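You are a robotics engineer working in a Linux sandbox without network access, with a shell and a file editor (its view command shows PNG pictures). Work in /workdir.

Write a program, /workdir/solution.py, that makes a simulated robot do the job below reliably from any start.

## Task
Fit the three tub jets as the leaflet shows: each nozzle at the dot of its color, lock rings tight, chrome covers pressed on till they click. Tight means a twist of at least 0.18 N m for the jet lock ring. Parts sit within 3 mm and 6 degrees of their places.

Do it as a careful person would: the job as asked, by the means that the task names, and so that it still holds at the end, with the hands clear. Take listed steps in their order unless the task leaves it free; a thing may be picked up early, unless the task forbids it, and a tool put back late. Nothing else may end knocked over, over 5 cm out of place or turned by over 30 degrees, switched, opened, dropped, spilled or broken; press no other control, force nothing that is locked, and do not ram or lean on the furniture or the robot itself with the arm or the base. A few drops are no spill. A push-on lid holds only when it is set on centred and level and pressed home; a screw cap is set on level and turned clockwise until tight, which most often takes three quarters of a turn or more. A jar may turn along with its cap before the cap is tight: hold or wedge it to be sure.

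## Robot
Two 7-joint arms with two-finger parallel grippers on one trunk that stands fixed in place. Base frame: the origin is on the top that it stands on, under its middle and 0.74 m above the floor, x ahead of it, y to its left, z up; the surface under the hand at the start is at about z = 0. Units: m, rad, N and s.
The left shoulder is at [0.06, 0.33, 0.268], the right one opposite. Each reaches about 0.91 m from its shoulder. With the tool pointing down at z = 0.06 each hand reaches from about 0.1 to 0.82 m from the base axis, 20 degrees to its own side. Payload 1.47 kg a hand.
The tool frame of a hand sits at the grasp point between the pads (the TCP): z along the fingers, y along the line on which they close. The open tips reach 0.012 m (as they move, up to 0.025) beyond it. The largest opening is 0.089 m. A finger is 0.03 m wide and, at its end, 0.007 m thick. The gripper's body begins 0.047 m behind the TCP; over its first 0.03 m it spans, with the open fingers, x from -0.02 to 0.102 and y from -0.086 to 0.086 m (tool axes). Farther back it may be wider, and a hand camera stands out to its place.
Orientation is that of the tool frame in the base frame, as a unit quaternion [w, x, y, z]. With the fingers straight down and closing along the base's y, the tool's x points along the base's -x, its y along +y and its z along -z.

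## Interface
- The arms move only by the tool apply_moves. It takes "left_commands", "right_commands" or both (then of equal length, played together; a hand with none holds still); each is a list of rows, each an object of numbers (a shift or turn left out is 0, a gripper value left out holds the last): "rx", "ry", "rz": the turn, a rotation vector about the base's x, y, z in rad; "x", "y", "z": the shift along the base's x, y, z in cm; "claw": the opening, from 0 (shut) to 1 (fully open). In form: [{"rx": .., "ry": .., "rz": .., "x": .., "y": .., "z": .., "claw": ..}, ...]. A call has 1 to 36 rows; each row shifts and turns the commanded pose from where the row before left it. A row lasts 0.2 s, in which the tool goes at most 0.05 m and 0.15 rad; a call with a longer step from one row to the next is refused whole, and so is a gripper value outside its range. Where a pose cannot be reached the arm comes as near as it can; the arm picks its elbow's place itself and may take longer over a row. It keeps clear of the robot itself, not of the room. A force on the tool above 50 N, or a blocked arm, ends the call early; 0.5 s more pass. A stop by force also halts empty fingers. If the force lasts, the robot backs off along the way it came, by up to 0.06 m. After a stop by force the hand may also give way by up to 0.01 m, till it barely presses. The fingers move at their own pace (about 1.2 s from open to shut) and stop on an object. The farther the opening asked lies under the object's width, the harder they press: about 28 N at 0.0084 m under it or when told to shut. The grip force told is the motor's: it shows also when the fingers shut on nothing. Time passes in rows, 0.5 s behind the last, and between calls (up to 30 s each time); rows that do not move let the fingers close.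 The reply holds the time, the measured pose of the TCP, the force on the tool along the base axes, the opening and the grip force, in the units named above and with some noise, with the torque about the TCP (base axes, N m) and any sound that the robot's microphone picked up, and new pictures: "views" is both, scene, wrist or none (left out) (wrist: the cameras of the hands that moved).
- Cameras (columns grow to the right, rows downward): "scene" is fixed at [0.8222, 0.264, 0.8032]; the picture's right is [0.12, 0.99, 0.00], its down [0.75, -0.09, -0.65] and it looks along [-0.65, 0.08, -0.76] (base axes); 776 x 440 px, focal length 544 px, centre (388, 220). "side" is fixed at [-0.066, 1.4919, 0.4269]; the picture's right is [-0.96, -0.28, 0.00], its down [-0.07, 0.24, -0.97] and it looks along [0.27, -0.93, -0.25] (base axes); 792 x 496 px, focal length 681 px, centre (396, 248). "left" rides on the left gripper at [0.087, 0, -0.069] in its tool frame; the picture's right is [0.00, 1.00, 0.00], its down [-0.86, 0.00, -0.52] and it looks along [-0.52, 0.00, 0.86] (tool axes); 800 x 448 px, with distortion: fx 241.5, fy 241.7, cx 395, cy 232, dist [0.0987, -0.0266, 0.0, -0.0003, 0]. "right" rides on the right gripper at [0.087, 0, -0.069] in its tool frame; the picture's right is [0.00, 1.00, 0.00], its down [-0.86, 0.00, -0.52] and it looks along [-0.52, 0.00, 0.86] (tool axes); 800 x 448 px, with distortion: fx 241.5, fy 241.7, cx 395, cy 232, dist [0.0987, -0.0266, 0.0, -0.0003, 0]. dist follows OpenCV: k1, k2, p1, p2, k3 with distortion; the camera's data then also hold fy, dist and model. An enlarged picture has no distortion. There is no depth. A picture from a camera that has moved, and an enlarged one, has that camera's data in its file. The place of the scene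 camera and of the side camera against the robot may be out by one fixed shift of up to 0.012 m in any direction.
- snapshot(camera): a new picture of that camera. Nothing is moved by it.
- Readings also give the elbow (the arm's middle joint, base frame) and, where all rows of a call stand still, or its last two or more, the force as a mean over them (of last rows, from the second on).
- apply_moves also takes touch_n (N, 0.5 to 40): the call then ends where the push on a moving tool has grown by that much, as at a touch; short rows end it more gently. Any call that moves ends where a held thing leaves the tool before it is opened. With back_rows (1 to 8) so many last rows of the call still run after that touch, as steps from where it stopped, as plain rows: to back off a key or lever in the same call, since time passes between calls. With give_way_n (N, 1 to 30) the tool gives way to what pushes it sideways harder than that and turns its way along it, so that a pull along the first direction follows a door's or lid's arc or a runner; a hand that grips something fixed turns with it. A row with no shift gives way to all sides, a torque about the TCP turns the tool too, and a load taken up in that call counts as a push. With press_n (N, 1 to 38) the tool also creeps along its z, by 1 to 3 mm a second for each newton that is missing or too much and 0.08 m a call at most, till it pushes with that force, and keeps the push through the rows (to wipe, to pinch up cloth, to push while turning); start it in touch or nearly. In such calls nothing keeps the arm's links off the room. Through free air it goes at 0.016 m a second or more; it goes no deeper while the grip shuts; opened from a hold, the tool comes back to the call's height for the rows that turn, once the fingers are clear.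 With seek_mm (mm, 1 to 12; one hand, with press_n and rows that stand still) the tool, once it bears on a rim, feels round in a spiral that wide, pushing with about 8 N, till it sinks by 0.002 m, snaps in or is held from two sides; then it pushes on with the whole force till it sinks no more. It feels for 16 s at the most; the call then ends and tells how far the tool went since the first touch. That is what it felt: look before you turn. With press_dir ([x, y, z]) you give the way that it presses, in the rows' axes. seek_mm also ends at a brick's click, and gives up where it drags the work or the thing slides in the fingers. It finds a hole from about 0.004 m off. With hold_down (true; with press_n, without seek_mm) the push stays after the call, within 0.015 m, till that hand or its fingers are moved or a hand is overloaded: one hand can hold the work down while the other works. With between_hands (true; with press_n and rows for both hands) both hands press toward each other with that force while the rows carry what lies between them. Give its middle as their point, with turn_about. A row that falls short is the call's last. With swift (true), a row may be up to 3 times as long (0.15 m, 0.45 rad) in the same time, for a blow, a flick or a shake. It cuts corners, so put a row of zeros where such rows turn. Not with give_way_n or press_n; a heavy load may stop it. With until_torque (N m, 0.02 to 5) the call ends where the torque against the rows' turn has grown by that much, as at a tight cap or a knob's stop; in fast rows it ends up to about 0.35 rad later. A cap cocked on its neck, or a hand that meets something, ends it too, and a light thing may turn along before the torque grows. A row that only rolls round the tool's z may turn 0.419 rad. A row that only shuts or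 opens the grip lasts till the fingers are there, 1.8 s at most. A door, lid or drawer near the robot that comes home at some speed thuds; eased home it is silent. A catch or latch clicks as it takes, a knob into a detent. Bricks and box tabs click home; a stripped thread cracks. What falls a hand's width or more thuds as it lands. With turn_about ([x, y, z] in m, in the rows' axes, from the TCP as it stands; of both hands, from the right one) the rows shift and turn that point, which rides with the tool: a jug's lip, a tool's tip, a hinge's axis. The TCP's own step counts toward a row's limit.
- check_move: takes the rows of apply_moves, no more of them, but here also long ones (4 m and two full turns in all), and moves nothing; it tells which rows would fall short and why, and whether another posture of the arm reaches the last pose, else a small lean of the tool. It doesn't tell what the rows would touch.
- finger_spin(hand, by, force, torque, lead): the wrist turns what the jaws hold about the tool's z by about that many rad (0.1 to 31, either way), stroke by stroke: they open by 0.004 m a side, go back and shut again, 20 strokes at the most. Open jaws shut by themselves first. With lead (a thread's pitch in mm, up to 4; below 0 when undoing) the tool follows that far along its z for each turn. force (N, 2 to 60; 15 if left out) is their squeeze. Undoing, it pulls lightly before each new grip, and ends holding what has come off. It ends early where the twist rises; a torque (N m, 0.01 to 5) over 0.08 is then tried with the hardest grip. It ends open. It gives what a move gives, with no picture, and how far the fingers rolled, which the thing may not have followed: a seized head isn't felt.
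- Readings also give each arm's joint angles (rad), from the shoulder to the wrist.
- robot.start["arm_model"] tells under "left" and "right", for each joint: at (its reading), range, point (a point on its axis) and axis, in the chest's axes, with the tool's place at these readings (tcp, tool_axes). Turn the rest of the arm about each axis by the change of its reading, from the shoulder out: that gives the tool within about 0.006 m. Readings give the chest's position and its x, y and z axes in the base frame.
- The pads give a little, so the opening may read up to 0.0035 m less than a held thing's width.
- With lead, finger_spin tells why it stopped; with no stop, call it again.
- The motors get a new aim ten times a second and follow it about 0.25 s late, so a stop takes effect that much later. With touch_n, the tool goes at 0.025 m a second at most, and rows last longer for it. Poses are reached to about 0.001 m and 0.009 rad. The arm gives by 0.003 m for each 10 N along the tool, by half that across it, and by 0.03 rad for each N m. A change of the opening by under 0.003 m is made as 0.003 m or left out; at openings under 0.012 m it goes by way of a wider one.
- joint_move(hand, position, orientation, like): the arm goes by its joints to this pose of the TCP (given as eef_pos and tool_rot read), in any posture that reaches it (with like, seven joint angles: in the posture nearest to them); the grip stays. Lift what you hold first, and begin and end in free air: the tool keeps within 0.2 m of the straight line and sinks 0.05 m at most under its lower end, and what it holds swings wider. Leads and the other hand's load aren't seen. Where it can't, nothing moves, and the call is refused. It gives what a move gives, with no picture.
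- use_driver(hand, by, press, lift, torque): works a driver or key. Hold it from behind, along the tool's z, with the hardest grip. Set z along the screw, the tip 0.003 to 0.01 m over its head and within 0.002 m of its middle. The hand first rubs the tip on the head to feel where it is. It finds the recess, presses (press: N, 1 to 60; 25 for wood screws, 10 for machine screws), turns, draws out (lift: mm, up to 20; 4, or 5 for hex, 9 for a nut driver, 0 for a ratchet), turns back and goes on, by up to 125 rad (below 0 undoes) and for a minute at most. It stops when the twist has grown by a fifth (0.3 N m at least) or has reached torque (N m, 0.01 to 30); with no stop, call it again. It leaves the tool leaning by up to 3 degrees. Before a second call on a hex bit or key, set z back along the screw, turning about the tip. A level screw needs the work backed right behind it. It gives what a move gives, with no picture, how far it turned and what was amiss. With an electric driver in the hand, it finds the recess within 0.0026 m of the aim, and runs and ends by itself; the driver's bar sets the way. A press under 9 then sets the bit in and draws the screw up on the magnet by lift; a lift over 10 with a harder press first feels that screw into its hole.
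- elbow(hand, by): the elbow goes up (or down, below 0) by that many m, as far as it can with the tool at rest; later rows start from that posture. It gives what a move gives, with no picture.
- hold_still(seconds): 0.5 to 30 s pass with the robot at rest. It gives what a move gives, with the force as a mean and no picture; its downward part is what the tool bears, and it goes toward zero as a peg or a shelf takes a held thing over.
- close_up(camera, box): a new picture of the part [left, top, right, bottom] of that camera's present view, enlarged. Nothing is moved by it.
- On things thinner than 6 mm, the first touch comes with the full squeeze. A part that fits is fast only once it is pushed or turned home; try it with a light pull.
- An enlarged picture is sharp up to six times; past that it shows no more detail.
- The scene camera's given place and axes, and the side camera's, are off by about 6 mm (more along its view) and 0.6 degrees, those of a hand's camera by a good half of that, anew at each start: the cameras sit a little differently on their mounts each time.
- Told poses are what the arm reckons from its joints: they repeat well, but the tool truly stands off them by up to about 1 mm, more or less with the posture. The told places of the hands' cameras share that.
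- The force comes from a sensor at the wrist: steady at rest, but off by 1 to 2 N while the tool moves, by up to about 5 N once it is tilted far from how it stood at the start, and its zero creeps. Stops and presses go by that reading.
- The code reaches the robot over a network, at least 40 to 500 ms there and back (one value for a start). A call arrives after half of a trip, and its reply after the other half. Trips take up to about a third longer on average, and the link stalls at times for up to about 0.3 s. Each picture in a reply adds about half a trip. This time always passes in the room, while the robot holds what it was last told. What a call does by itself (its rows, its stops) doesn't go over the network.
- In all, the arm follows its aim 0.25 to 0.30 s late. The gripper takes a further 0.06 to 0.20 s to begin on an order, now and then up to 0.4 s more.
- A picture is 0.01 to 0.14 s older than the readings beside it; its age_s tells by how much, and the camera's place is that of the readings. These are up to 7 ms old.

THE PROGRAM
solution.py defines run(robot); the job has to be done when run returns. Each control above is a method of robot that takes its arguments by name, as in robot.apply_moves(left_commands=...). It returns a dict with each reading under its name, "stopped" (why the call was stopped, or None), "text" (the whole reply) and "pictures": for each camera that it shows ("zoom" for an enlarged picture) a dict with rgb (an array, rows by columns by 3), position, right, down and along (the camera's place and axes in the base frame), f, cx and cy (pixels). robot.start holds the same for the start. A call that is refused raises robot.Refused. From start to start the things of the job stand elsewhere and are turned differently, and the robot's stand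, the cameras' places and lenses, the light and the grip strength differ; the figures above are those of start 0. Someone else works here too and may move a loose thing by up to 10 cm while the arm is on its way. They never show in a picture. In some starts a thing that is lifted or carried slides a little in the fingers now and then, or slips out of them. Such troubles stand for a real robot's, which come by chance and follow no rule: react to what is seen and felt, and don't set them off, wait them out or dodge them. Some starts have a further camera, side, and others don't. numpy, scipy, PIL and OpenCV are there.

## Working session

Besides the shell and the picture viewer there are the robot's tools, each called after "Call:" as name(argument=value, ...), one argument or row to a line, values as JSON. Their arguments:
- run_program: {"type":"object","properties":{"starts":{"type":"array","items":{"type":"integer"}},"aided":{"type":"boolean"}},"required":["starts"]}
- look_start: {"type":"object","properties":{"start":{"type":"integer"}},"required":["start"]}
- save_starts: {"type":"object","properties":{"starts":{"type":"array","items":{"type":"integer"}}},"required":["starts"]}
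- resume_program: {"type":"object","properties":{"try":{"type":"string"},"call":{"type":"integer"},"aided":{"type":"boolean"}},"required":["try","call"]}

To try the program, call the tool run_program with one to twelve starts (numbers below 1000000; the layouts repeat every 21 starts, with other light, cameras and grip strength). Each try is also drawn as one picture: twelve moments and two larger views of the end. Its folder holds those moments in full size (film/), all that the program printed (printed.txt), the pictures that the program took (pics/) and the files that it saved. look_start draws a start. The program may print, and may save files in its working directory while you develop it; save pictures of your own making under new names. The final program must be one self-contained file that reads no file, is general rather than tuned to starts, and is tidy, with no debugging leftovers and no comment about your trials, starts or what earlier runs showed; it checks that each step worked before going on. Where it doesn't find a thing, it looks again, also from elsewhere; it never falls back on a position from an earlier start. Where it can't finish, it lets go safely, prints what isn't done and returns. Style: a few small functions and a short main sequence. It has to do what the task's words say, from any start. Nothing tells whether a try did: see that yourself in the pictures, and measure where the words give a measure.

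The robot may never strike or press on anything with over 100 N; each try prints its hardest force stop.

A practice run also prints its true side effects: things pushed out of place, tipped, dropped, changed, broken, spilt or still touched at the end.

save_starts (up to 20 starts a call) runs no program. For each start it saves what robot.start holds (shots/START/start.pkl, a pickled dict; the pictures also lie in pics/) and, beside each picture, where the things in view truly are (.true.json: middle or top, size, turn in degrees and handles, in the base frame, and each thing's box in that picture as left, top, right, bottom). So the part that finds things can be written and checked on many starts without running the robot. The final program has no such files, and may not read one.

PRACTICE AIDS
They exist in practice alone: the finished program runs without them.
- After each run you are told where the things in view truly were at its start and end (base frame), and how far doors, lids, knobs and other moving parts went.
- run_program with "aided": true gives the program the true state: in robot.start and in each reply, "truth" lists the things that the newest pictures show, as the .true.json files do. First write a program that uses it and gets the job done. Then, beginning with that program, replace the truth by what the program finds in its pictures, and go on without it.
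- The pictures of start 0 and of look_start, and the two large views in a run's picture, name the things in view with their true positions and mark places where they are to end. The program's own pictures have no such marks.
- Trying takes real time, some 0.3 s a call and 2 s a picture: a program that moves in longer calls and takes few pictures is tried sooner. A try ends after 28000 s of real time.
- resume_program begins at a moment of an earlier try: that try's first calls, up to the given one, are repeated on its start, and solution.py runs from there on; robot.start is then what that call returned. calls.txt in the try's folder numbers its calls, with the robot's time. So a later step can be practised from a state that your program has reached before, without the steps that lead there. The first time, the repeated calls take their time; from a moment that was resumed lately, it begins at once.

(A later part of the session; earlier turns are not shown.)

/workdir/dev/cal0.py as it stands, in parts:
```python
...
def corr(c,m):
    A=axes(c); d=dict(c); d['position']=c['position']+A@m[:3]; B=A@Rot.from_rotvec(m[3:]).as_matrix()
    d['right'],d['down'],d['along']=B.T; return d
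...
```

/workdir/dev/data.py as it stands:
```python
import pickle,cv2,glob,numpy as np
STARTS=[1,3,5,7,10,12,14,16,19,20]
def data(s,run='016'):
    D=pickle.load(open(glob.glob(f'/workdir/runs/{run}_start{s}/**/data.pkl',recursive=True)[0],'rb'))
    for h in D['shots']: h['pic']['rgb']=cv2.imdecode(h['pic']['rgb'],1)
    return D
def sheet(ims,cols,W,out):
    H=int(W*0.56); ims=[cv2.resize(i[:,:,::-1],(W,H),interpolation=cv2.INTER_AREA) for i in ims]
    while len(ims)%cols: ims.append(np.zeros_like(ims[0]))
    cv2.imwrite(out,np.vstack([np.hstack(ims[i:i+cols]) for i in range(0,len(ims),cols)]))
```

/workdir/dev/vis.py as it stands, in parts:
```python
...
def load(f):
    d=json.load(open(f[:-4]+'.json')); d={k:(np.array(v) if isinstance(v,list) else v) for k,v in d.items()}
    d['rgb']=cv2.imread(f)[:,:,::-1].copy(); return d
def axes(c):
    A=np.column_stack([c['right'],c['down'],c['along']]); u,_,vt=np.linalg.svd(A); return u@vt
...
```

```bash
cd /workdir && cat > src/0_head.py <<'E'
"""Fits three tub jets: nozzles, then gaskets, then lock rings, then chrome covers."""
from dataclasses import dataclass
from functools import lru_cache

import cv2
import numpy as np
from scipy.optimize import least_squares
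from scipy.spatial.transform import Rotation

MM = 0.001
UP = np.array([0.0, 0.0, 1.0])


class Shape:
    """A turned part: its outer and inner profile as (height, radius) corners in mm."""

    def __init__(self, name, outer, inner=()):
        self.name = name
        self.outer = np.array(outer) * MM
        self.inner = np.array(inner).reshape(-1, 2) * MM
        self.height, self.radius = self.outer.max(axis=0)

    def contains(self, height, radius):
        wall = np.interp(height, *self.outer.T, left=0, right=0)
        hole = np.interp(height, *self.inner.T) if len(self.inner) else -1
        return (radius < wall - 0.1 * MM) & (radius > hole + 0.1 * MM)


NOZZLE = Shape("nozzle", [(0, 13.5), (29, 13.5), (30, 12.5), (30, 9), (55, 9), (56, 8)])
GASKET = Shape("gasket", [(0, 24), (5, 24)], [(0, 18), (5, 18)])
RING = Shape("lock ring", [(0, 22.8), (15, 22.8)], [(0, 18), (12, 18), (12, 10), (15, 10)])
COVER = Shape("cover", [(0, 27.5), (19, 27.5), (27, 20)], [(0, 25), (22, 25), (22, 11), (27, 11)])
COLLAR = Shape("collar", [(0, 17.5), (12.4, 17.5), (13, 16.9)], [(12, 14.4), (13, 15.4)])
DOT = Shape("dot", [(0, 5)])


def unit(vector):
    return vector / np.linalg.norm(vector, axis=-1, keepdims=True)


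def level(angle):
    """The level unit vector with this bearing."""
    return np.array([np.cos(angle), np.sin(angle), 0.0])


def bearing(vector):
    return np.arctan2(vector[1], vector[0])


def wrap(angle):
    return (angle + np.pi) % (2 * np.pi) - np.pi


def gap(a, b):
    """The distance between two places as seen from above."""
    return np.hypot(a[0] - b[0], a[1] - b[1])

E
cat > src/1_vision.py <<'E'

# ---------------------------------------------------------------- seeing

@dataclass(eq=False)
class Thing:
    """A part with the middle of its foot, its axis and how well the picture bore that out."""
    shape: Shape
    foot: np.ndarray
    axis: np.ndarray
    score: float = 0.0
    colour: str = None

    def at(self, height):
        return self.foot + height * self.axis

    @property
    def middle(self):
        return self.at(self.shape.height / 2)


class View:
    """A picture of the hand camera, with the camera's pose corrected by its mounting error."""

    def __init__(self, picture, mount):
        self.picture, self.rgb = picture, picture["rgb"]
        told = Rotation.from_matrix(np.column_stack([picture[k] for k in ("right", "down", "along")]))
        self.place = picture["position"] + told.apply(mount[:3])
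        self.axes = (told * Rotation.from_rotvec(mount[3:])).as_matrix()
        self.focal, self.centre = picture["f"], np.array([picture["cx"], picture["cy"]])
        self.fields = {}

    def project(self, points):
        local = (points - self.place) @ self.axes
        return local[..., :2] / local[..., 2:] * self.focal + self.centre

    def on_plane(self, pixel, height):
        ray = self.axes @ np.append((pixel - self.centre) / self.focal, 1)
        return self.place + ray * (height - self.place[2]) / ray[2]

    def shows(self, points):
        pixels = self.project(points)
        ahead = (points - self.place) @ self.axes[:, 2] > 0
        return ahead & np.all((pixels > 0) & (pixels < self.rgb.shape[1::-1]), axis=-1)

    def colours(self, points):
        pixels = self.project(points).astype(np.float32)[None]
        return cv2.remap(self.rgb, pixels, None, cv2.INTER_LINEAR)[0].astype(float)

    def edges(self, blur):
        """Edge directions as doubled angles, faint and strong edges alike, spread by blur pixels."""
        if not self.fields:
            tone = cv2.GaussianBlur(np.sqrt(self.rgb.astype(np.float32) + 8), (0, 0), 1)
            gx, gy = (cv2.Sobel(tone, -1, *order, scale=1 / 8) for order in ((1, 0), (0, 1)))
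            field = np.dstack([(gx * gx - gy * gy).mean(2), (2 * gx * gy).mean(2)])
            peak = cv2.dilate(np.linalg.norm(field, axis=2), np.ones((5, 5)))
            self.fields[0] = field / (peak + 0.01)[..., None]
        sigma = 2 ** (round(2 * np.log2(max(blur, 0.5))) / 2)
        if sigma not in self.fields:
            self.fields[sigma] = cv2.GaussianBlur(self.fields[0], (0, 0), sigma) * np.float32(np.hypot(1, sigma / 0.8))
        return self.fields[sigma]

    def match(self, points, tangents, blur):
        """How well each set of outline points lies on the picture's edges, about 0 to 1."""
        pixels = self.project(points)
        first = points[0]
        along = self.project(first + MM * tangents) - pixels[0]
        angle = 2 * np.arctan2(along[:, 1], along[:, 0])
        scale = self.focal / ((first.mean(0) - self.place) @ self.axes[:, 2])
        found = cv2.remap(self.edges(blur * scale), pixels.astype(np.float32), None, cv2.INTER_LINEAR)
        return -(found[..., 0] @ np.cos(angle) + found[..., 1] @ np.sin(angle)) / len(angle)


def outline(shape, axis, eye, spacing):
    """The points and directions of the edges that an eye sees; all places are from the part's foot."""
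    aside = eye - axis * (eye @ axis)
    front = unit(aside + 1e-6)
    side = np.cross(axis, front)
    spots = []
    for height, radius in np.vstack([shape.outer, shape.inner]):
        turn = np.linspace(0, 2 * np.pi, int(2 * np.pi * radius / spacing), endpoint=False)
        spots += [(height, radius, angle, 0) for angle in turn]
    for (low, radius), (high, other) in zip(shape.outer, shape.outer[1:]):
        if radius == other < np.linalg.norm(aside):
            flank = np.arccos(radius / np.linalg.norm(aside))
            spots += [(h, radius, a, 1) for h in np.arange(low, high, spacing)[1:] for a in (flank, -flank)]
    height, radius, angle, straight = np.array(spots).T[..., None]
    points = height * axis + radius * (np.cos(angle) * front + np.sin(angle) * side)
    tangents = np.where(straight, axis, np.cos(angle) * side - np.sin(angle) * front)
    sight = points[:, None] + unit(eye - points)[:, None] * np.geomspace(0.5 * MM, 60 * MM, 20)[:, None]
    up = sight @ axis
    hidden = shape.contains(up, np.linalg.norm(sight - up[..., None] * axis, axis=2)).any(1)
    return points[~hidden], tangents[~hidden]


def fit(view, guess, shifts, turns=()):
    """Lay a part's outline on the picture; shifts and turns are vectors as long as the guess may be off."""
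    shifts, turns = np.reshape(shifts, (-1, 3)), np.reshape(turns, (-1, 3))
    shape, half = guess.shape, guess.shape.height / 2
    mean, spread = np.zeros(len(shifts) + len(turns)), np.eye(len(shifts) + len(turns)) * 0.36
    middle, axis = guess.middle, guess.axis
    random = np.random.default_rng(0)
    for blur in np.geomspace(np.linalg.norm(shifts, axis=1).max() / 6, 0.1 * MM, 10):
        points, tangents = outline(shape, axis, view.place - middle + half * axis, 3 * MM)
        points -= half * axis
        steps = random.multivariate_normal(0 * mean, spread, 250)
        moved = middle + (steps[:, :len(shifts)] @ shifts)[:, None] + points
        if len(turns):
            moved += np.cross((steps[:, len(shifts):] @ turns)[:, None], points)
        best = steps[np.argsort(view.match(moved, tangents, blur))[-20:]]
        mean += best.mean(0)
        spread = 0.2 * spread + np.atleast_2d(np.cov(best.T))
        middle = guess.middle + mean[:len(shifts)] @ shifts
        axis = Rotation.from_rotvec(mean[len(shifts):] @ turns).apply(guess.axis)
    foot = middle - half * axis
    points, tangents = outline(shape, axis, view.place - foot, 2 * MM)
    return Thing(shape, foot, axis, view.match(foot + points[None], tangents, 0.15 * MM)[0], guess.colour)

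E
cat > dev/env.py <<'E'
import sys,glob,time,pickle; sys.path.insert(0,'/workdir/dev')
from data import *
for f in sorted(glob.glob('/workdir/src/[0-4]*.py')): exec(compile(open(f).read(),f,'exec'),globals())
np.set_printoptions(precision=4, suppress=True, linewidth=160)
def draw(view,things,im=None):
    im=view.rgb.copy() if im is None else im
    for t in things:
        p,_=outline(t.shape,t.axis,view.place-t.foot,0.002)
        for u in view.project(p+t.foot): cv2.circle(im,(int(u[0]*8),int(u[1]*8)),6,(255,0,0),-1,cv2.LINE_AA,3)
    return im
def calib0(D):
    sh=[h for h in D['shots'] if h['tag']=='calib']
    P=[t for h in D['shots'] for t in h['truth'] if 'panel' in t['name']][-1]['centre']; m=np.zeros(6); S=np.array(P[:2])
    for it in range(2):
        obs=[]
        for i,h in enumerate(sh):
            v=View(h['pic'],m)
            for dy in ((-0.1,0,0.1) if i==0 else (0,)):
                t=fit(v,Thing(COLLAR,np.r_[S+[0,dy],0.057],UP),np.eye(3)[:2]*(0.010 if it==0 else 0.002))
                obs.append((h['pic'],v.project(t.at(0.012)),dy,t.score))
        def res(p):
            return np.concatenate([(View(c,p[:6]).on_plane(uv,0.069)[:2]-p[6:8]-[p[8]*dy,dy])/0.0002 for c,uv,dy,_ in obs]+[p[:3]/0.003,p[3:6]/0.005])
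        r=least_squares(res,np.r_[m,S,0],x_scale=1e-3); m=r.x[:6]; S=r.x[6:8]
    return m,S,np.sqrt((r.fun[:-6]**2).mean())*0.2,np.round([o[3] for o in obs],2)
E
cat > dev/c1.py <<'E'
from env import *
M={}
for s in STARTS:
    t=time.time(); D=data(s); m,S,rms,sc=calib0(D); M[s]=(m,S)
    print(s,np.round(m*1000,1),S,rms.round(2),sc,round(time.time()-t,1))
pickle.dump(M,open('/workdir/dev/mounts.pkl','wb'))
E
cd dev && python c1.py
```

```text
1 [  1.   13.8   8.3  57.  -10.6   6.1] [0.2519 0.3511] 1.81 [0.22 0.23 0.2  0.41 0.17 0.18 0.27] 1.0
3 [  5.   -1.9   0.5   3.3 -22.5  26.6] [0.2533 0.2503] 0.99 [0.31 0.5  0.54 0.42 0.33 0.45 0.39] 1.0
5 [-1.5 -3.3  2.2  4.3  1.4 -0.2] [0.2532 0.3496] 0.09 [0.47 0.53 0.54 0.47 0.6  0.51 0.39] 1.0
7 [  3.6   0.9  -0.2  10.5 -26.2  35.7] [0.2536 0.2503] 0.85 [0.51 0.5  0.52 0.41 0.37 0.49 0.38] 1.0
10 [ 2.5  0.7  3.3  4.7 -3.3  5.8] [0.2522 0.3493] 0.32 [0.28 0.51 0.22 0.42 0.45 0.44 0.34] 1.1
12 [ 0.5 -6.6 -1.2 -0.4  2.2 -1.2] [0.2533 0.35  ] 0.13 [0.44 0.51 0.52 0.43 0.52 0.46 0.37] 1.0
14 [  2.7   0.4  -6.   -0.6 -21.   29.4] [0.254  0.3501] 1.05 [0.32 0.51 0.54 0.55 0.33 0.5  0.48] 1.0
16 [ -1.9  -0.1   9.6   3.  -17.3  27.1] [0.2531 0.3506] 0.93 [0.3  0.52 0.27 0.6  0.33 0.56 0.5 ] 1.1
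19 [ 5.3  2.8 -0.2  6.5 -1.6 -2.5] [0.2531 0.3499] 0.07 [0.57 0.55 0.55 0.64 0.64 0.6  0.57] 0.9
20 [ -7.9  -1.9  -7.3 -37.9  28.8  16.5] [0.2536 0.2497] 1.22 [0.34 0.36 0.43 0.32 0.34 0.33 0.38] 1.1
```

```bash
cd /workdir/dev && cat > c2.py <<'E'
from env import *
rows=[]
for s,i in ((1,4),(20,1),(16,3)):
    D=data(s); h=[h for h in D['shots'] if h['tag']=='calib'][i]; v=View(h['pic'],np.zeros(6))
    P=[t for h in D['shots'] for t in h['truth'] if 'panel' in t['name']][-1]['centre']
    foot=np.r_[P[:2],0.057]; p,t=outline(COLLAR,UP,v.place-foot,0.003)
    g=np.arange(-0.012,0.012,0.0002); X,Y=np.meshgrid(g,g); d=np.stack([X.ravel(),Y.ravel(),0*X.ravel()],1)
    ims=[]
    for b in (0.0016,0.0008,0.0004,0.00015):
        sc=v.match(foot+d[:,None]+p,t,b).reshape(X.shape); print(s,b,sc.max().round(2),d[sc.argmax()])
        ims.append(cv2.resize(np.clip(sc/sc.max()*255,0,255).astype(np.uint8),(224,224)))
    e=np.linalg.norm(v.fields[0],axis=2)
    rows.append(np.hstack([cv2.resize((e*255).astype(np.uint8),(400,224),interpolation=cv2.INTER_AREA)]+ims))
cv2.imwrite('a.png',np.vstack(rows))
E
python c2.py
```

```text
1 0.0016 1.78 [-0.0014 -0.0042 -0.    ]
1 0.0008 1.01 [-0.0016 -0.0048 -0.    ]
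1 0.0004 0.58 [-0.0018 -0.005  -0.    ]
1 0.00015 0.29 [-0.0016 -0.0052 -0.    ]
20 0.0016 2.07 [ 0.0048 -0.0034  0.    ]
20 0.0008 1.23 [ 0.005 -0.003  0.   ]
20 0.0004 0.8 [ 0.0046 -0.0028  0.    ]
20 0.00015 0.53 [ 0.0046 -0.0028  0.    ]
16 0.0016 1.94 [0.005  0.0006 0.    ]
16 0.0008 1.16 [0.005  0.0002 0.    ]
16 0.0004 0.69 [ 0.0048 -0.0002  0.    ]
16 0.00015 0.37 [ 0.005  -0.0006  0.    ]
```

View /workdir/dev/a.png

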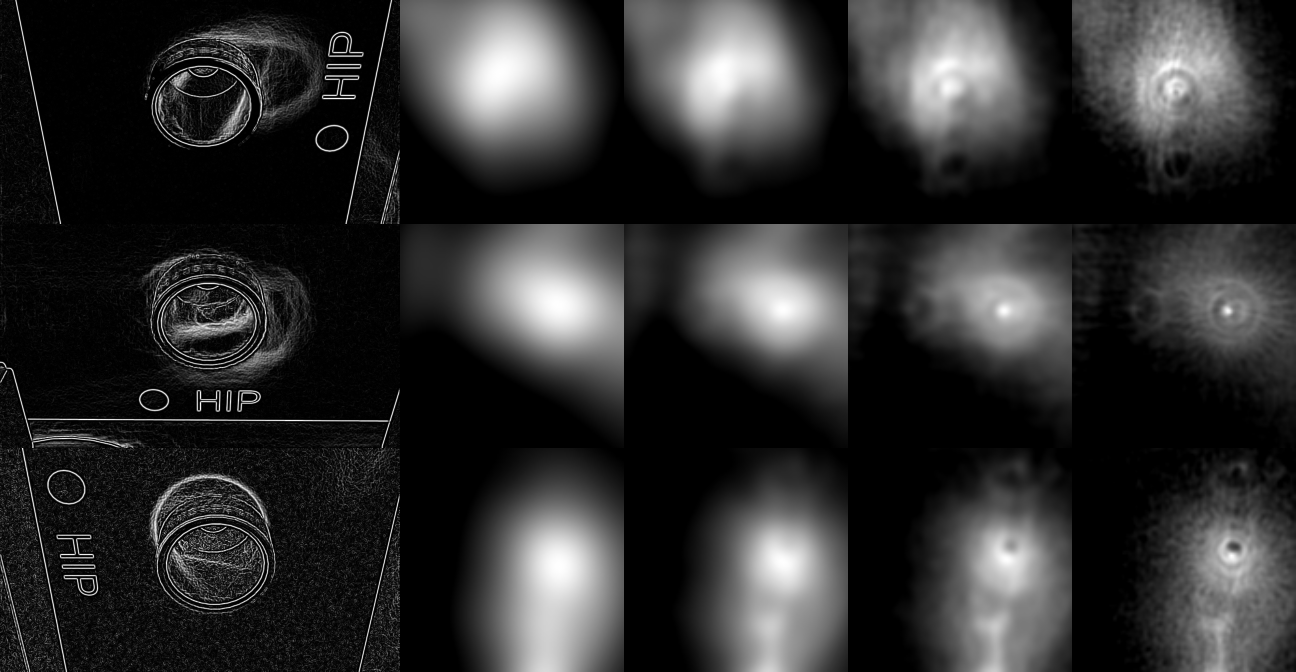

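```bash
cd /workdir && python - <<'E'
s=open('src/1_vision.py').read()
old=s[s.index("            peak = cv2.dilate"):s.index("        sigma = 2 **")]
new='''            power = np.linalg.norm(field, axis=2) + 1e-9
            ridge = cv2.morphologyEx(np.sqrt(power), cv2.MORPH_TOPHAT, np.ones((7, 7))) ** 2
            scale = cv2.dilate(ridge, np.ones((5, 5))) + 0.005 + 12 * np.median(ridge)
            self.fields[0] = field * (ridge / scale / power)[..., None]
'''
open('src/1_vision.py','w').write(s.replace(old,new))
s=open('dev/env.py').read()
s=s.replace("np.eye(3)[:2]*(0.010 if it==0 else 0.002))","np.vstack([np.eye(3)[:2],unit(v.place-np.r_[S+[0,dy],0.069])])*(0.010 if it==0 else 0.002))")
open('dev/env.py','w').write(s)
E
cd dev && python c2.py && python c1.py
```

```text
1 0.0016 1.28 [-0.0016 -0.0036 -0.    ]
1 0.0008 0.77 [-0.0014 -0.003  -0.    ]
1 0.0004 0.46 [-0.0014 -0.0026 -0.    ]
1 0.00015 0.24 [-0.0016 -0.0024 -0.    ]
20 0.0016 1.67 [ 0.0052 -0.0028  0.    ]
20 0.0008 1.07 [ 0.005  -0.0028  0.    ]
20 0.0004 0.73 [ 0.0046 -0.0028  0.    ]
20 0.00015 0.5 [ 0.0046 -0.0028  0.    ]
16 0.0016 1.57 [0.005 0.    0.   ]
16 0.0008 0.96 [0.0048 0.     0.    ]
16 0.0004 0.58 [ 0.0048 -0.0002  0.    ]
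16 0.00015 0.32 [ 0.005  -0.0006  0.    ]
1 [-0.4  3.   5.6  7.4 -1.   1. ] [0.2527 0.3499] 0.07 [0.22 0.24 0.2  0.54 0.26 0.27 0.36] 1.1
3 [ 0.5 -2.4  0.6  2.6  2.6 -1.9] [0.2529 0.2499] 0.09 [0.5  0.51 0.51 0.55 0.59 0.54 0.49] 1.0
5 [-1.5 -3.6  2.5  3.9  0.8  1. ] [0.2532 0.3497] 0.04 [0.52 0.52 0.5  0.61 0.63 0.6  0.49] 1.0
7 [-1.6 -1.  -1.8 -0.1  4.2  7.4] [0.2533 0.2502] 0.07 [0.48 0.48 0.49 0.57 0.58 0.56 0.48] 1.0
10 [1.7 0.  5.  5.8 0.7 0.3] [0.2526 0.3499] 0.07 [0.55 0.51 0.49 0.61 0.61 0.62 0.48] 1.0
12 [ 0.7 -6.5 -0.9  0.3  1.3  0.6] [0.2532 0.3498] 0.04 [0.5  0.5  0.49 0.59 0.59 0.57 0.49] 1.0
14 [-1.6  0.2 -5.2  0.4  1.9  0.9] [0.2536 0.3498] 0.06 [0.49 0.48 0.5  0.58 0.55 0.51 0.48] 1.0
16 [-4.7 -0.6  9.   0.6 -1.7 -2.8] [0.2528 0.3503] 0.07 [0.51 0.49 0.48 0.56 0.55 0.52 0.45] 1.1
19 [ 5.3  2.8 -0.1  6.5 -1.5 -2.6] [0.2531 0.3499] 0.07 [0.52 0.53 0.51 0.61 0.61 0.56 0.52] 1.0
20 [-2.1  3.4  3.5 -2.8 -2.6 -4.5] [0.2535 0.2494] 0.14 [0.49 0.52 0.49 0.59 0.6  0.51 0.51] 1.0
```

View /workdir/dev/a.png

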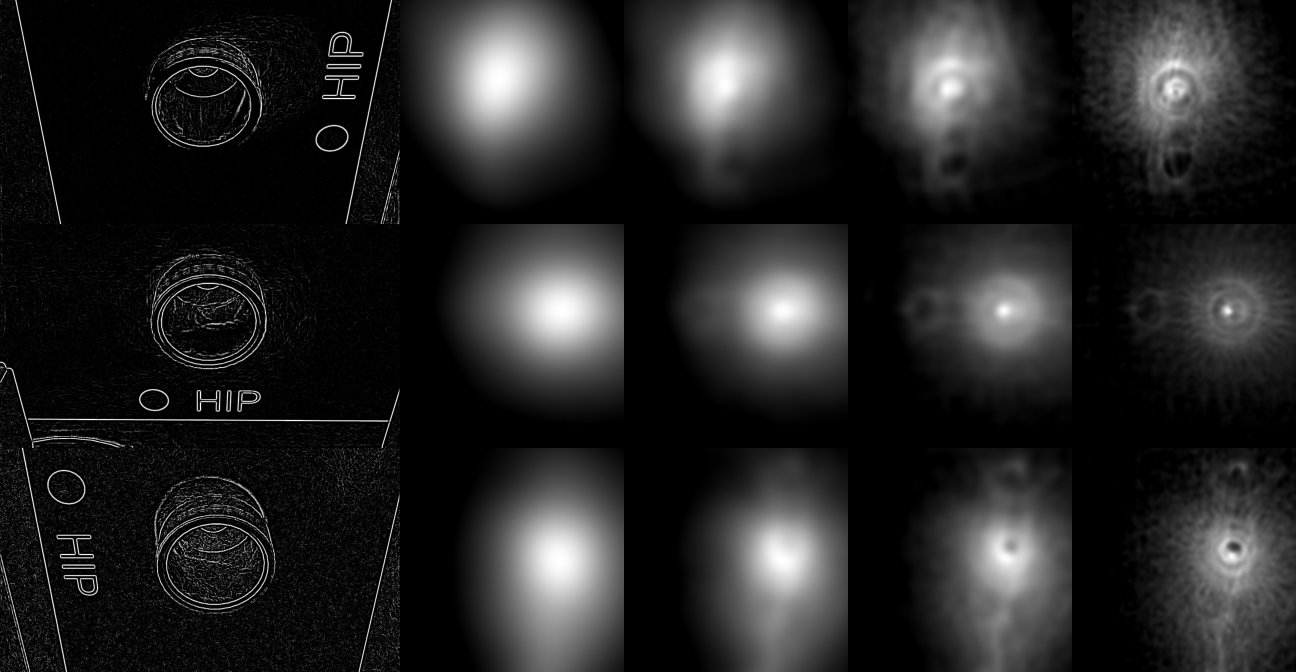

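```bash
cd /workdir/dev && cat > c3.py <<'E'
from env import *
M=pickle.load(open('mounts.pkl','rb'))
D=data(1); m,S=M[1]; ims=[]
for i in (0,2,3,4):
    h=[h for h in D['shots'] if h['tag']=='calib'][i]; v=View(h['pic'],m); foot=np.r_[S,0.057]
    p,t=outline(COLLAR,UP,v.place-foot,0.002); print(v.match(foot+p[None],t,0.00015))
    T=fit(v,Thing(COLLAR,foot,UP),np.eye(3)*0.003); print(T.foot-foot,T.score)
    im=draw(v,[Thing(COLLAR,foot,UP)]); u=v.project(foot+[0,0,0.01]).astype(int)
    ims.append(cv2.resize(im[max(u[1]-150,0):u[1]+150,u[0]-200:u[0]+200],(800,600),interpolation=cv2.INTER_CUBIC))
cv2.imwrite('a.png',np.vstack([np.hstack(ims[:2]),np.hstack(ims[2:])])[:,:,::-1])
E
python c3.py
```

```text
[0.234]
[-0.0001  0.     -0.    ] 0.23623068130013278
[0.2545]
[0.0002 0.     0.0003] 0.26455971246398363
[0.2741]
[ 0. -0. -0.] 0.2743561071836519
[0.363]
[ 0.      0.0002 -0.0003] 0.3684392402927956
```

View /workdir/dev/a.png

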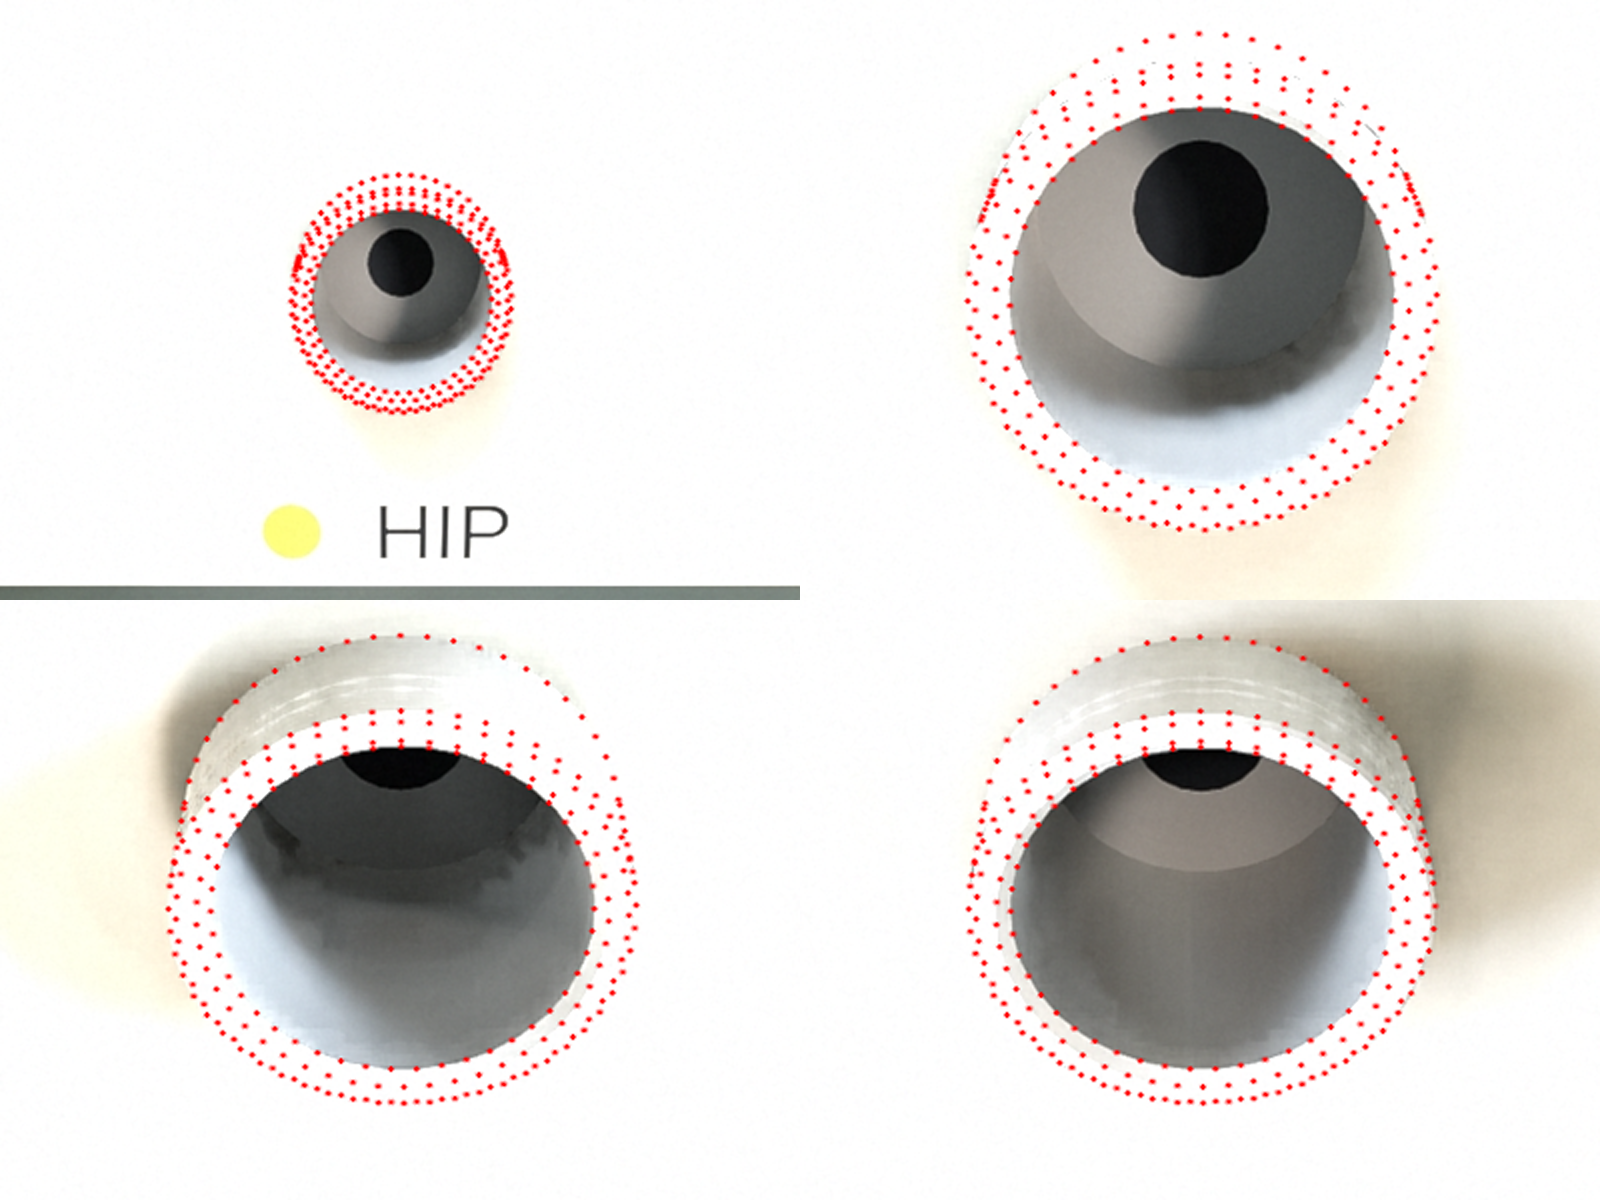

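```bash
cd /workdir/dev && cat > h2.py <<'E'
from env import *
from scipy.ndimage import maximum_filter
M=pickle.load(open('mounts.pkl','rb'))
DD={s:data(s) for s in STARTS}
for key,shape,z0 in (('grey',NOZZLE,0.007),('lock',RING,0.007),('cover',COVER,0.007),('gasket',GASKET,0.014)):
    R=np.arange(0.005,shape.radius+0.003,0.0001); H=np.arange(-0.002,shape.height+0.003,0.0001); acc=0;n=0
    for s in STARTS:
        h=[h for h in DD[s]['shots'] if h['tag']=='near '+key][0]; v=View(h['pic'],M[s][0])
        t=min([t for t in h['truth'] if key in t['name']],key=lambda t:gap(t['centre'],h['p']))
        if gap(t['centre'],h['p'])>0.01: continue
        foot=np.r_[t['centre'][:2],z0]
        T=fit(v,Thing(shape,foot,UP),np.eye(3)[:2]*0.004); T3=fit(v,Thing(shape,foot,UP),np.eye(3)*0.004)
        print(key,s,np.round((T.foot-foot)*1000,1),T.score.round(2),np.round((T3.foot-foot)*1000,1),T3.score.round(2))
        a=np.linspace(0,2*np.pi,120,endpoint=False); rad=np.stack([np.cos(a),np.sin(a),0*a],-1); tan=np.stack([-np.sin(a),np.cos(a),0*a],-1)
        acc=acc+np.array([v.match(T.foot+[0,0,hh]+R[:,None,None]*rad,tan,0.0001) for hh in H]); n+=1
    acc/=n
    print([(round(H[i]*1000,1),round(R[j]*1000,1),round(float(acc[i,j]),2)) for i,j in zip(*np.where((acc==maximum_filter(acc,9))&(acc>0.16)))])
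E
python h2.py | sed 's/np.float64//g'
```

```text
grey 1 [ 0.1 -0.6  0. ] 0.43 [ 0.2 -0.6  0.3] 0.44
grey 3 [-0.2  0.4  0. ] 0.44 [-0.1  0.4  0.2] 0.44
grey 5 [ 0.2 -0.4  0. ] 0.47 [ 1.5 -0.2  2.5] 0.5
grey 7 [0.4 0.2 0. ] 0.44 [1.9 0.3 3.1] 0.47
grey 10 [-0.3 -0.4  0. ] 0.44 [ 0.  -0.5  0.6] 0.45
grey 12 [ 0.3 -0.3  0. ] 0.42 [-0.6 -0.  -1.7] 0.42
grey 14 [0.9 0.3 0. ] 0.4 [2.3 0.2 3. ] 0.43
grey 16 [-0.1  0.1  0. ] 0.4 [-0.4  0.1 -0.5] 0.4
grey 19 [0.5 0.5 0. ] 0.45 [-0.4  0.4 -1.6] 0.45
grey 20 [ 0.4 -0.4  0. ] 0.42 [-0.2 -0.5 -1.4] 0.42
[((2.5), (13.8), 0.31), ((25.5), (11.8), 0.2), ((26.7), (11.1), 0.17), ((28.0), (11.7), 0.18), ((29.9), (13.8), 0.42), ((31.2), (8.9), 0.23), ((31.2), (13.1), 0.33), ((51.3), (6.7), 0.16), ((52.8), (5.6), 0.16), ((54.8), (8.7), 0.51), ((55.0), (6.9), 0.28), ((56.3), (7.6), 0.51), ((56.4), (6.0), 0.18), ((57.7), (6.7), 0.26)]
lock 1 [-0.1 -0.9 -0. ] 0.38 [ 1.  -0.5  2.4] 0.61
lock 3 [ 0.4 -0.3 -0. ] 0.42 [1.4 0.1 1.9] 0.61
lock 5 [ 0.4 -0.9 -0. ] 0.44 [ 1.6 -0.4  2.1] 0.68
lock 7 [ 0.8 -0.3 -0. ] 0.41 [1.8 0.1 1.7] 0.6
lock 10 [ 0.2 -0.6 -0. ] 0.38 [ 1.2 -0.6  2.1] 0.61
lock 12 [ 0.3 -0.4 -0. ] 0.43 [ 1.5 -0.   2. ] 0.61
lock 14 [ 0.8 -0.1 -0. ] 0.36 [1.8 0.3 1.9] 0.58
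lock 19 [ 0.4 -0.4 -0. ] 0.42 [ 1.5 -0.1  2.1] 0.62
lock 20 [ 0.1 -0.6 -0. ] 0.38 [ 1.4 -0.1  2.4] 0.58
[((-1.2), (22.5), 0.21), ((-0.3), (22.8), 0.21), ((2.0), (23.8), 0.2), ((10.0), (10.1), 0.26), ((10.7), (23.7), 0.16), ((10.9), (7.3), 0.17), ((12.5), (8.3), 0.41), ((13.2), (24.8), 0.29), ((14.9), (6.6), 0.17), ((15.0), (9.7), 0.45), ((15.5), (23.0), 0.46)]
cover 3 [ 0.7 -0.   0. ] 0.25 [2.3 0.1 3.1] 0.27
cover 5 [ 0.4 -0.6  0. ] 0.23 [ 1.9 -0.3  2.9] 0.31
cover 7 [1.1 0.1 0. ] 0.22 [2.5 0.2 3.1] 0.31
cover 10 [ 0.  -0.5  0. ] 0.23 [ 1.5 -0.4  2.9] 0.31
cover 12 [-0.1  0.4  0. ] 0.24 [ 2.5 -0.1  3.1] 0.3
cover 14 [ 1.2 -0.3  0. ] 0.22 [ 2.8 -0.3  3.2] 0.29
cover 16 [0.3 0.3 0. ] 0.17 [2.2 0.3 3.4] 0.23
cover 19 [ 0.5 -0.2  0. ] 0.27 [ 1.6 -0.3  2.6] 0.33
cover 20 [1.2 0.  0. ] 0.24 [2.7 0.1 3.3] 0.29
[((-1.7), (27.3), 0.2), ((-0.3), (27.8), 0.16), ((6.6), (21.3), 0.17), ((16.0), (14.7), 0.18), ((19.6), (16.5), 0.17), ((19.7), (26.9), 0.18), ((22.6), (27.8), 0.55), ((23.5), (10.7), 0.26), ((24.1), (9.2), 0.23), ((25.0), (9.8), 0.29), ((27.1), (10.9), 0.66), ((27.8), (20.4), 0.49), ((29.9), (21.5), 0.22)]
gasket 1 [-0.3 -0.5  0. ] 0.39 [ 0.8 -0.2  1.8] 0.57
gasket 3 [ 0.7 -0.   0. ] 0.42 [1.6 0.  1.4] 0.53
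gasket 5 [0.4 0.1 0. ] 0.43 [1.6 0.  1.7] 0.6
gasket 7 [1. 0. 0.] 0.41 [1.6 0.1 1. ] 0.53
gasket 10 [-0.1 -0.2  0. ] 0.43 [0.9 0.  1.5] 0.55
gasket 12 [0.6 0.5 0. ] 0.43 [1.6 0.3 1.6] 0.56
gasket 14 [ 1.1 -0.3  0. ] 0.36 [ 2.  -0.4  1.6] 0.52
gasket 16 [0.8 0.2 0. ] 0.34 [1.6 0.5 1.6] 0.49
gasket 19 [0.4 0.  0. ] 0.47 [1.3 0.1 1.4] 0.57
gasket 20 [ 1. -0.  0.] 0.38 [ 2.  -0.2  1.9] 0.57
[((-2.0), (20.7), 0.2), ((-1.6), (23.2), 0.25), ((-0.3), (23.8), 0.26), ((-0.1), (22.0), 0.22), ((1.1), (22.5), 0.2), ((1.4), (24.4), 0.3), ((1.9), (17.8), 0.4), ((3.7), (25.4), 0.38), ((4.8), (18.1), 0.4), ((5.1), (24.3), 0.64), ((5.8), (18.8), 0.37)]
```

```bash
cd /workdir/dev && cat > h3.py <<'E'
from env import *
from scipy.optimize import minimize
M=pickle.load(open('mounts.pkl','rb'))
key=sys.argv[1]
models={'grey':(0.007,lambda p:Shape('n',[(p[0],p[1]),(p[2],p[1]),(p[3],p[4]),(p[3],p[5]),(p[6],p[5]),(p[7],p[8])]),[1,13.5,29,30,12.5,8.8,55,56,7.7]),
'lock':(0.007,lambda p:Shape('r',[(p[0],p[1]),(p[2],p[1])],[(0,18),(p[3],18),(p[3],p[4]),(p[2],p[4])]),[0,23,15.2,11,9.8]),
'cover':(0.007,lambda p:Shape('c',[(p[0],p[1]),(p[2],p[1]),(p[3],p[4])],[(0,25),(p[5],25),(p[5],p[6]),(p[3],p[6])]),[0,27.8,22.4,27.4,20.4,23.5,10.9]),
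'gasket':(0.014,lambda p:Shape('g',[(p[0],p[1]),(p[2],p[1])],[(p[0],p[3]),(p[2],p[3])]),[0,24.2,5,18.1])}
z0,mk,p0=models[key]; sets=[]
for s in (3,5,7,10,12,19,20):
    D=data(s); vs=[]
    for tag in ('over ','near ','grasp '):
        if key=='gasket' and tag=='grasp ': continue
        h=[h for h in D['shots'] if h['tag']==tag+key][0]; v=View(h['pic'],M[s][0])
        t=min([t for t in h['truth'] if key in t['name']],key=lambda t:gap(t['centre'],h['p']))
        if tag=='over ': foot=np.r_[t['centre'][:2],z0]
        vs.append((v,fit(v,Thing(mk(p0),foot,UP),np.eye(3)[:2]*0.004).foot))
    sets.append(vs)
gx=np.arange(-0.0015,0.00151,0.0001); gy=np.array([-.0002,-.0001,0,.0001,.0002]); d=np.array([(a,b,0) for a in gx for b in gy])
def cost(p,blur):
    sh=mk(p); tot=0
    for vs in sets:
        x=np.mean([f[0] for _,f in vs]); acc=0
        for v,f in vs:
            f=np.r_[x,f[1:]]; pt,tn=outline(sh,UP,v.place-f,0.003); acc=acc+v.match(f+d[:,None]+pt,tn,blur).reshape(len(gx),-1).max(1)
        tot+=acc.max()/len(vs)
    return -tot/len(sets)
p=np.array(p0,float)
for blur,steps in ((0.0003,(0.5,0.25)),(0.00015,(0.2,0.1,0.05))):
  c=cost(p,blur)
  for st in steps:
    for rep in range(3):
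        imp=False
        for i in range(len(p)):
            for sg in (1,-1):
                q=p.copy(); q[i]+=sg*st; cq=cost(q,blur)
                if cq<c: p,c,imp=q,cq,True; break
        if not imp: break
print(key,p.round(2),c)
E
export OMP_NUM_THREADS=1; (python h3.py grey; python h3.py gasket) & (python h3.py lock; python h3.py cover); wait
```

```text
lock [-0.3  23.25 14.6   9.85  9.7 ] -0.6971237306681506
grey [ 1.5  13.85 29.2  30.15 13.    8.75 54.15 55.7   7.6 ] -0.5605425968637094
gasket [ 0.95 24.35  4.75 18.25] -0.6172675429747724
cover [-0.7  27.95 21.8  26.85 20.55 22.45 10.95] -0.528830957954547
```

```bash
cd /workdir && python - <<'E'
s=open('src/0_head.py').read()
old=s[s.index('NOZZLE = '):s.index('COLLAR = ')]
new='''NOZZLE = Shape("nozzle", [(1.5, 13.85), (29.2, 13.85), (30.2, 13), (30.2, 8.75), (54.2, 8.75), (55.7, 7.6)])
GASKET = Shape("gasket", [(0.9, 24.35), (4.8, 24.35)], [(0.9, 18.25), (4.8, 18.25)])
RING = Shape("lock ring", [(0, 23.2), (14.6, 23.2)], [(0, 18), (10, 18), (10, 9.7), (14.6, 9.7)])
COVER = Shape("cover", [(0, 27.95), (21.8, 27.95), (26.9, 20.55)], [(0, 25), (22.5, 25), (22.5, 10.95), (26.9, 10.95)])
'''
open('src/0_head.py','w').write(s.replace(old,new))
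E
cd dev && cat > f1.py <<'E'
from env import *
M=pickle.load(open('mounts.pkl','rb'))
DD={s:data(s) for s in STARTS}
for key,shape,z0 in (('grey',NOZZLE,0.007),('lock',RING,0.007),('cover',COVER,0.007),('gasket',GASKET,0.014)):
    for s in STARTS:
        out=f'{key} {s:2d} '
        for tag in ('near ','grasp ','held '):
            if key=='gasket' and tag!='near ': continue
            h=[h for h in DD[s]['shots'] if h['tag']==tag+key][0]; v=View(h['pic'],M[s][0])
            t=min([t for t in h['truth'] if key in t['name']],key=lambda t:np.linalg.norm(t['centre']-h['p']))
            if gap(t['centre'],h['p'])>0.01: continue
            foot=np.array(t['centre'])-UP*shape.height/2
            if tag=='near ':
                T=fit(v,Thing(shape,foot+[0.004,-0.003,-0.003],UP),np.eye(3)*0.008)
            else:
                g=h['p']-UP*{'grey':0.058,'lock':0.0265,'cover':0.028}[key]
                T=fit(v,Thing(shape,g,UP),[[0.008,0,0],[0,0.002,0],[0,0,0.008]],[[0,0.15,0]])
            out+=f"| {np.round((T.middle-t['centre'])*1000,1)} tilt {np.degrees(T.axis[0]):.1f}/{t['tilt']} s {T.score:.2f} "
            if tag!='near ': out+=f"in {np.round((T.middle-h['p'])*1000,1)}"
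        print(out)
E
time python f1.py
```

```text
grey  1 | [-0.3 -0.4  0. ] tilt 0.0/0 s 0.67 | [-1.2 -0.6 -0.5] tilt -0.1/0 s 0.39 in [ -1.4  -0.2 -29.8]| [-1.2 -0.1  0.2] tilt 0.0/0 s 0.38 in [ -1.1  -0.1 -29.3]
grey  3 | [-0.6  0.2 -0.3] tilt 0.0/0 s 0.68 | [-0.8 -0.3 -0.6] tilt -0.3/0 s 0.41 in [ -0.7  -0.2 -29.9]| [-0.2 -0.3 -0.9] tilt -0.6/0 s 0.42 in [ -0.6  -0.2 -30. ]
grey  5 | [ 0.1 -0.3  0.3] tilt 0.0/0 s 0.72 | [-0.5 -0.  -0.7] tilt -0.4/0 s 0.44 in [ -0.3  -0.5 -30.9]| [-0.8 -0.8 -0.9] tilt -0.5/0 s 0.46 in [ -0.5  -0.7 -30.9]
grey  7 | [0.1 0.3 0. ] tilt 0.0/0 s 0.66 | [-0.5  0.4 -0.8] tilt -0.3/0 s 0.41 in [ -1.1  -0.1 -31.1]| [-0.8  0.2 -1.5] tilt -0.9/0 s 0.41 in [ -1.6   0.6 -31.7]
grey 10 | [-0.5 -0.4 -0.1] tilt 0.0/0 s 0.68 | [-0.6 -0.5 -0.5] tilt -0.2/0 s 0.42 in [ -0.3  -0.1 -30. ]| [-1.2  0.4 -0.3] tilt -0.2/0 s 0.45 in [ -0.8   0.4 -29.8]
grey 12 | [ 0. -0. -0.] tilt 0.0/0 s 0.70 | [-0.2 -0.5 -0.5] tilt -0.3/0 s 0.43 in [  0.2  -0.2 -31.3]| [-0.7 -0.1  0.1] tilt -0.2/0 s 0.45 in [ -0.1  -0.1 -31. ]
grey 14 | [ 0.5  0.  -0.4] tilt 0.0/0 s 0.65 | [-0.6  0.2 -1.2] tilt -0.7/0 s 0.34 in [ -0.9  -0.  -31.7]| [ 0.3 -0.2 -0.5] tilt -0.0/0 s 0.37 in [ -0.1   0.1 -30.4]
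grey 16 | [-0.4 -0.   0.1] tilt 0.0/0 s 0.65 | [-0.1 -0.3  0. ] tilt 0.1/0 s 0.37 in [ -1.4   0.4 -29.3]| [-0.9  0.8 -0.2] tilt -0.4/0 s 0.39 in [ -1.6   0.5 -29.3]
grey 19 | [0.1 0.4 0.1] tilt 0.0/0 s 0.75 | [-0.4 -0.1 -0.1] tilt -0.0/0 s 0.46 in [ -1.1  -0.1 -29.3]| [-0.4 -0.3 -0.7] tilt -0.2/0 s 0.41 in [ -0.8   0.  -29.5]
grey 20 | [ 0.1 -0.5 -0. ] tilt 0.0/0 s 0.71 | [-0.2  0.2 -0.3] tilt -0.4/0 s 0.42 in [ -0.3  -0.2 -30. ]| [-0.7  0.1 -0.8] tilt -0.5/0 s 0.41 in [ -0.4  -0.3 -30. ]
lock  1 | [-0.2 -0.5 -0.1] tilt 0.0/0 s 0.77 | [-0.2 -0.4 -0.2] tilt 0.1/0 s 0.59 in [ -0.2  -0.2 -17.7]| [-0.1 -0.3 -0.4] tilt 2.4/0 s 0.31 in [ -0.   -0.  -18.1]
lock  3 | [ 0.   0.1 -0.6] tilt 0.0/0 s 0.77 | [-0.1 -0.1 -1. ] tilt 1.0/0 s 0.59 in [  0.1   0.3 -19.1]| [-0.   0.5 -0.4] tilt 0.9/0 s 0.54 in [  0.2   0.1 -18.5]
lock  5 | [ 0.3 -0.5 -0.2] tilt 0.0/0 s 0.82 | [ 0.4  0.2 -0.5] tilt 0.8/0 s 0.69 in [ -0.7  -0.3 -18.3]| [ 0.3 -0.5  0.2] tilt 0.9/0 s 0.52 in [ -0.7  -0.2 -18.6]
lock  7 | [ 0.6  0.1 -0.4] tilt 0.0/0 s 0.75 | [ 0.1 -0.  -0.8] tilt -0.2/0 s 0.59 in [ -0.8   0.2 -19.5]| [ 0.1 -0.4 -0.6] tilt 0.3/0 s 0.54 in [ -1.    0.  -19.5]
lock 10 | [-0.1 -0.5 -0.3] tilt 0.0/0 s 0.76 | [-0.3 -0.9 -0.5] tilt -0.1/0 s 0.62 in [ -0.   -0.2 -19.1]| [-0.1 -0.3 -0.6] tilt 1.2/0 s 0.49 in [ -3.   -0.3 -22.2]
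lock 12 | [ 0.1 -0.  -0.5] tilt 0.0/0 s 0.75 | [ 0.1 -0.3 -0.9] tilt 1.0/0 s 0.60 in [  0.8   0.4 -20.3]| [-0.6  0.2 -0.3] tilt 1.2/0 s 0.52 in [  0.6   0.3 -21.8]
lock 14 | [ 0.6  0.3 -0.4] tilt 0.0/0 s 0.66 | [ 0.1 -0.1 -0.9] tilt 0.9/0 s 0.62 in [  0.    0.  -18.5]| [ 0.6  0.5 -0. ] tilt 0.7/0 s 0.49 in [  0.1   0.1 -18.3]
lock 16 | [ 0.6  0.2 -0.4] tilt 1.1/0 s 0.62 in [  0.4   0.5 -20. ]| [-0.1 -0.2 -0.2] tilt 1.2/0 s 0.47 in [  0.2   0.4 -19.7]
lock 19 | [ 0.2 -0.  -0.4] tilt 0.0/0 s 0.79 | [ 0.4  0.3 -0.3] tilt -0.3/0 s 0.63 in [  0.5   0.1 -19.1]| [0.3 0.4 0.5] tilt -0.6/0 s 0.51 in [  0.2  -0.1 -19.1]
lock 20 | [ 0.3 -0.1  0.1] tilt 0.0/0 s 0.72 | [-0.2  0.6 -0.4] tilt 0.8/0 s 0.64 in [  0.1  -0.4 -18.4]| [ 0.2 -0.  -0.4] tilt 0.6/0 s 0.51 in [  0.7  -0.3 -18. ]
cover  1 | [-0.4 -0.3 -0.4] tilt 0.5/0 s 0.61 in [ -4.9  -0.2 -22.4]| [ 0.1 -0.3 -0.2] tilt 1.2/0 s 0.57 in [ -4.9  -0.  -22.7]
cover  3 | [ 0.1  0.1 -0.7] tilt 0.0/0 s 0.59 | [ 0.2 -0.3 -0.9] tilt 1.0/0 s 0.55 in [ -0.6  -0.  -15.3]| [-0.  -0.3 -0.4] tilt 1.1/0 s 0.55 in [ -0.9  -0.5 -15.2]
cover  5 | [-0.  -0.3 -0.4] tilt 0.0/0 s 0.59 | [ 0.  -0.2 -0.3] tilt 0.3/0 s 0.58 in [  1.1  -0.3 -14.9]| [ 0.2  0.1 -0.4] tilt 1.2/0 s 0.60 in [  0.8  -0.2 -15.1]
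cover  7 | [ 0.1  0.1 -1.1] tilt 0.0/0 s 0.55 | [-0.  -0.4 -0.9] tilt 0.2/0 s 0.51 in [  0.3  -0.2 -15.1]| [ 0.5 -0.2 -0.7] tilt 0.9/0 s 0.56 in [  0.7  -0.1 -15.6]
cover 10 | [-0.4 -0.3 -0.4] tilt 0.0/0 s 0.59 | [-0.3 -0.3 -0.7] tilt 1.0/0 s 0.47 in [ -0.6  -0.4 -14.6]| [-0.9 -0.5  0.1] tilt 0.1/0 s 0.51 in [ -1.5  -0.2 -11.1]
cover 12 | [ 0.1 -0.  -0.8] tilt 0.0/0 s 0.56 | [-0.3  0.7 -0.8] tilt 0.3/0 s 0.53 in [ -0.5   0.2 -15. ]| [-0.7  0.6 -0.4] tilt 1.1/0 s 0.54 in [ -0.1   0.3 -15.2]
cover 14 | [ 0.6 -0.4 -0.7] tilt 0.0/0 s 0.56 | [ 0.1 -0.1 -0.8] tilt 0.1/0 s 0.50 in [ -0.2   0.  -14.8]| [-0.6 -0.1 -0.6] tilt 1.0/0 s 0.52 in [ -0.3  -0.3 -14.8]
cover 16 | [0.4 0.2 0.2] tilt 0.0/0 s 0.51 | [ 0.6  0.3 -0.2] tilt 0.5/0 s 0.48 in [  0.1   0.  -14.1]| [ 0.1  0.8 -0.5] tilt 1.2/0 s 0.50 in [ -0.4   0.3 -13.8]
cover 19 | [ 0.1 -0.2 -0.4] tilt 0.0/0 s 0.67 | [-0.   0.4 -0.8] tilt 0.3/0 s 0.53 in [  0.8   0.  -15.3]| [ 0.2 -0.  -0.9] tilt 1.1/0 s 0.54 in [  0.7   0.1 -15.5]
cover 20 | [ 0.8  0.1 -0.4] tilt 0.0/0 s 0.60 | [ 0.4 -0.4 -0.4] tilt 0.1/0 s 0.50 in [  1.4  -0.3 -14.6]| [-0.2 -0.3 -0.6] tilt 0.9/0 s 0.55 in [  1.5  -0.3 -14.5]
gasket  1 | [-0.2 -0.2 -0.2] tilt 0.0/0 s 0.72 
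gasket  3 | [ 0.5  0.  -0.7] tilt 0.0/0 s 0.67 
gasket  5 | [ 0.4 -0.  -0.4] tilt 0.0/0 s 0.77 
gasket  7 | [ 0.5  0.1 -1.1] tilt 0.0/0 s 0.63 
gasket 10 | [-0.2  0.  -0.6] tilt 0.0/0 s 0.69 
gasket 12 | [ 0.4  0.3 -0.5] tilt 0.0/0 s 0.72 
gasket 14 | [ 0.9 -0.4 -0.6] tilt 0.0/0 s 0.62 
gasket 16 | [ 0.7  0.5 -0.4] tilt 0.0/0 s 0.61 
gasket 19 | [ 0.3  0.2 -0.7] tilt 0.0/0 s 0.69 
gasket 20 | [ 1.  -0.2 -0.3] tilt 0.0/0 s 0.72 
real	0m9.977s
user	0m9.293s
sys	0m0.793s
```

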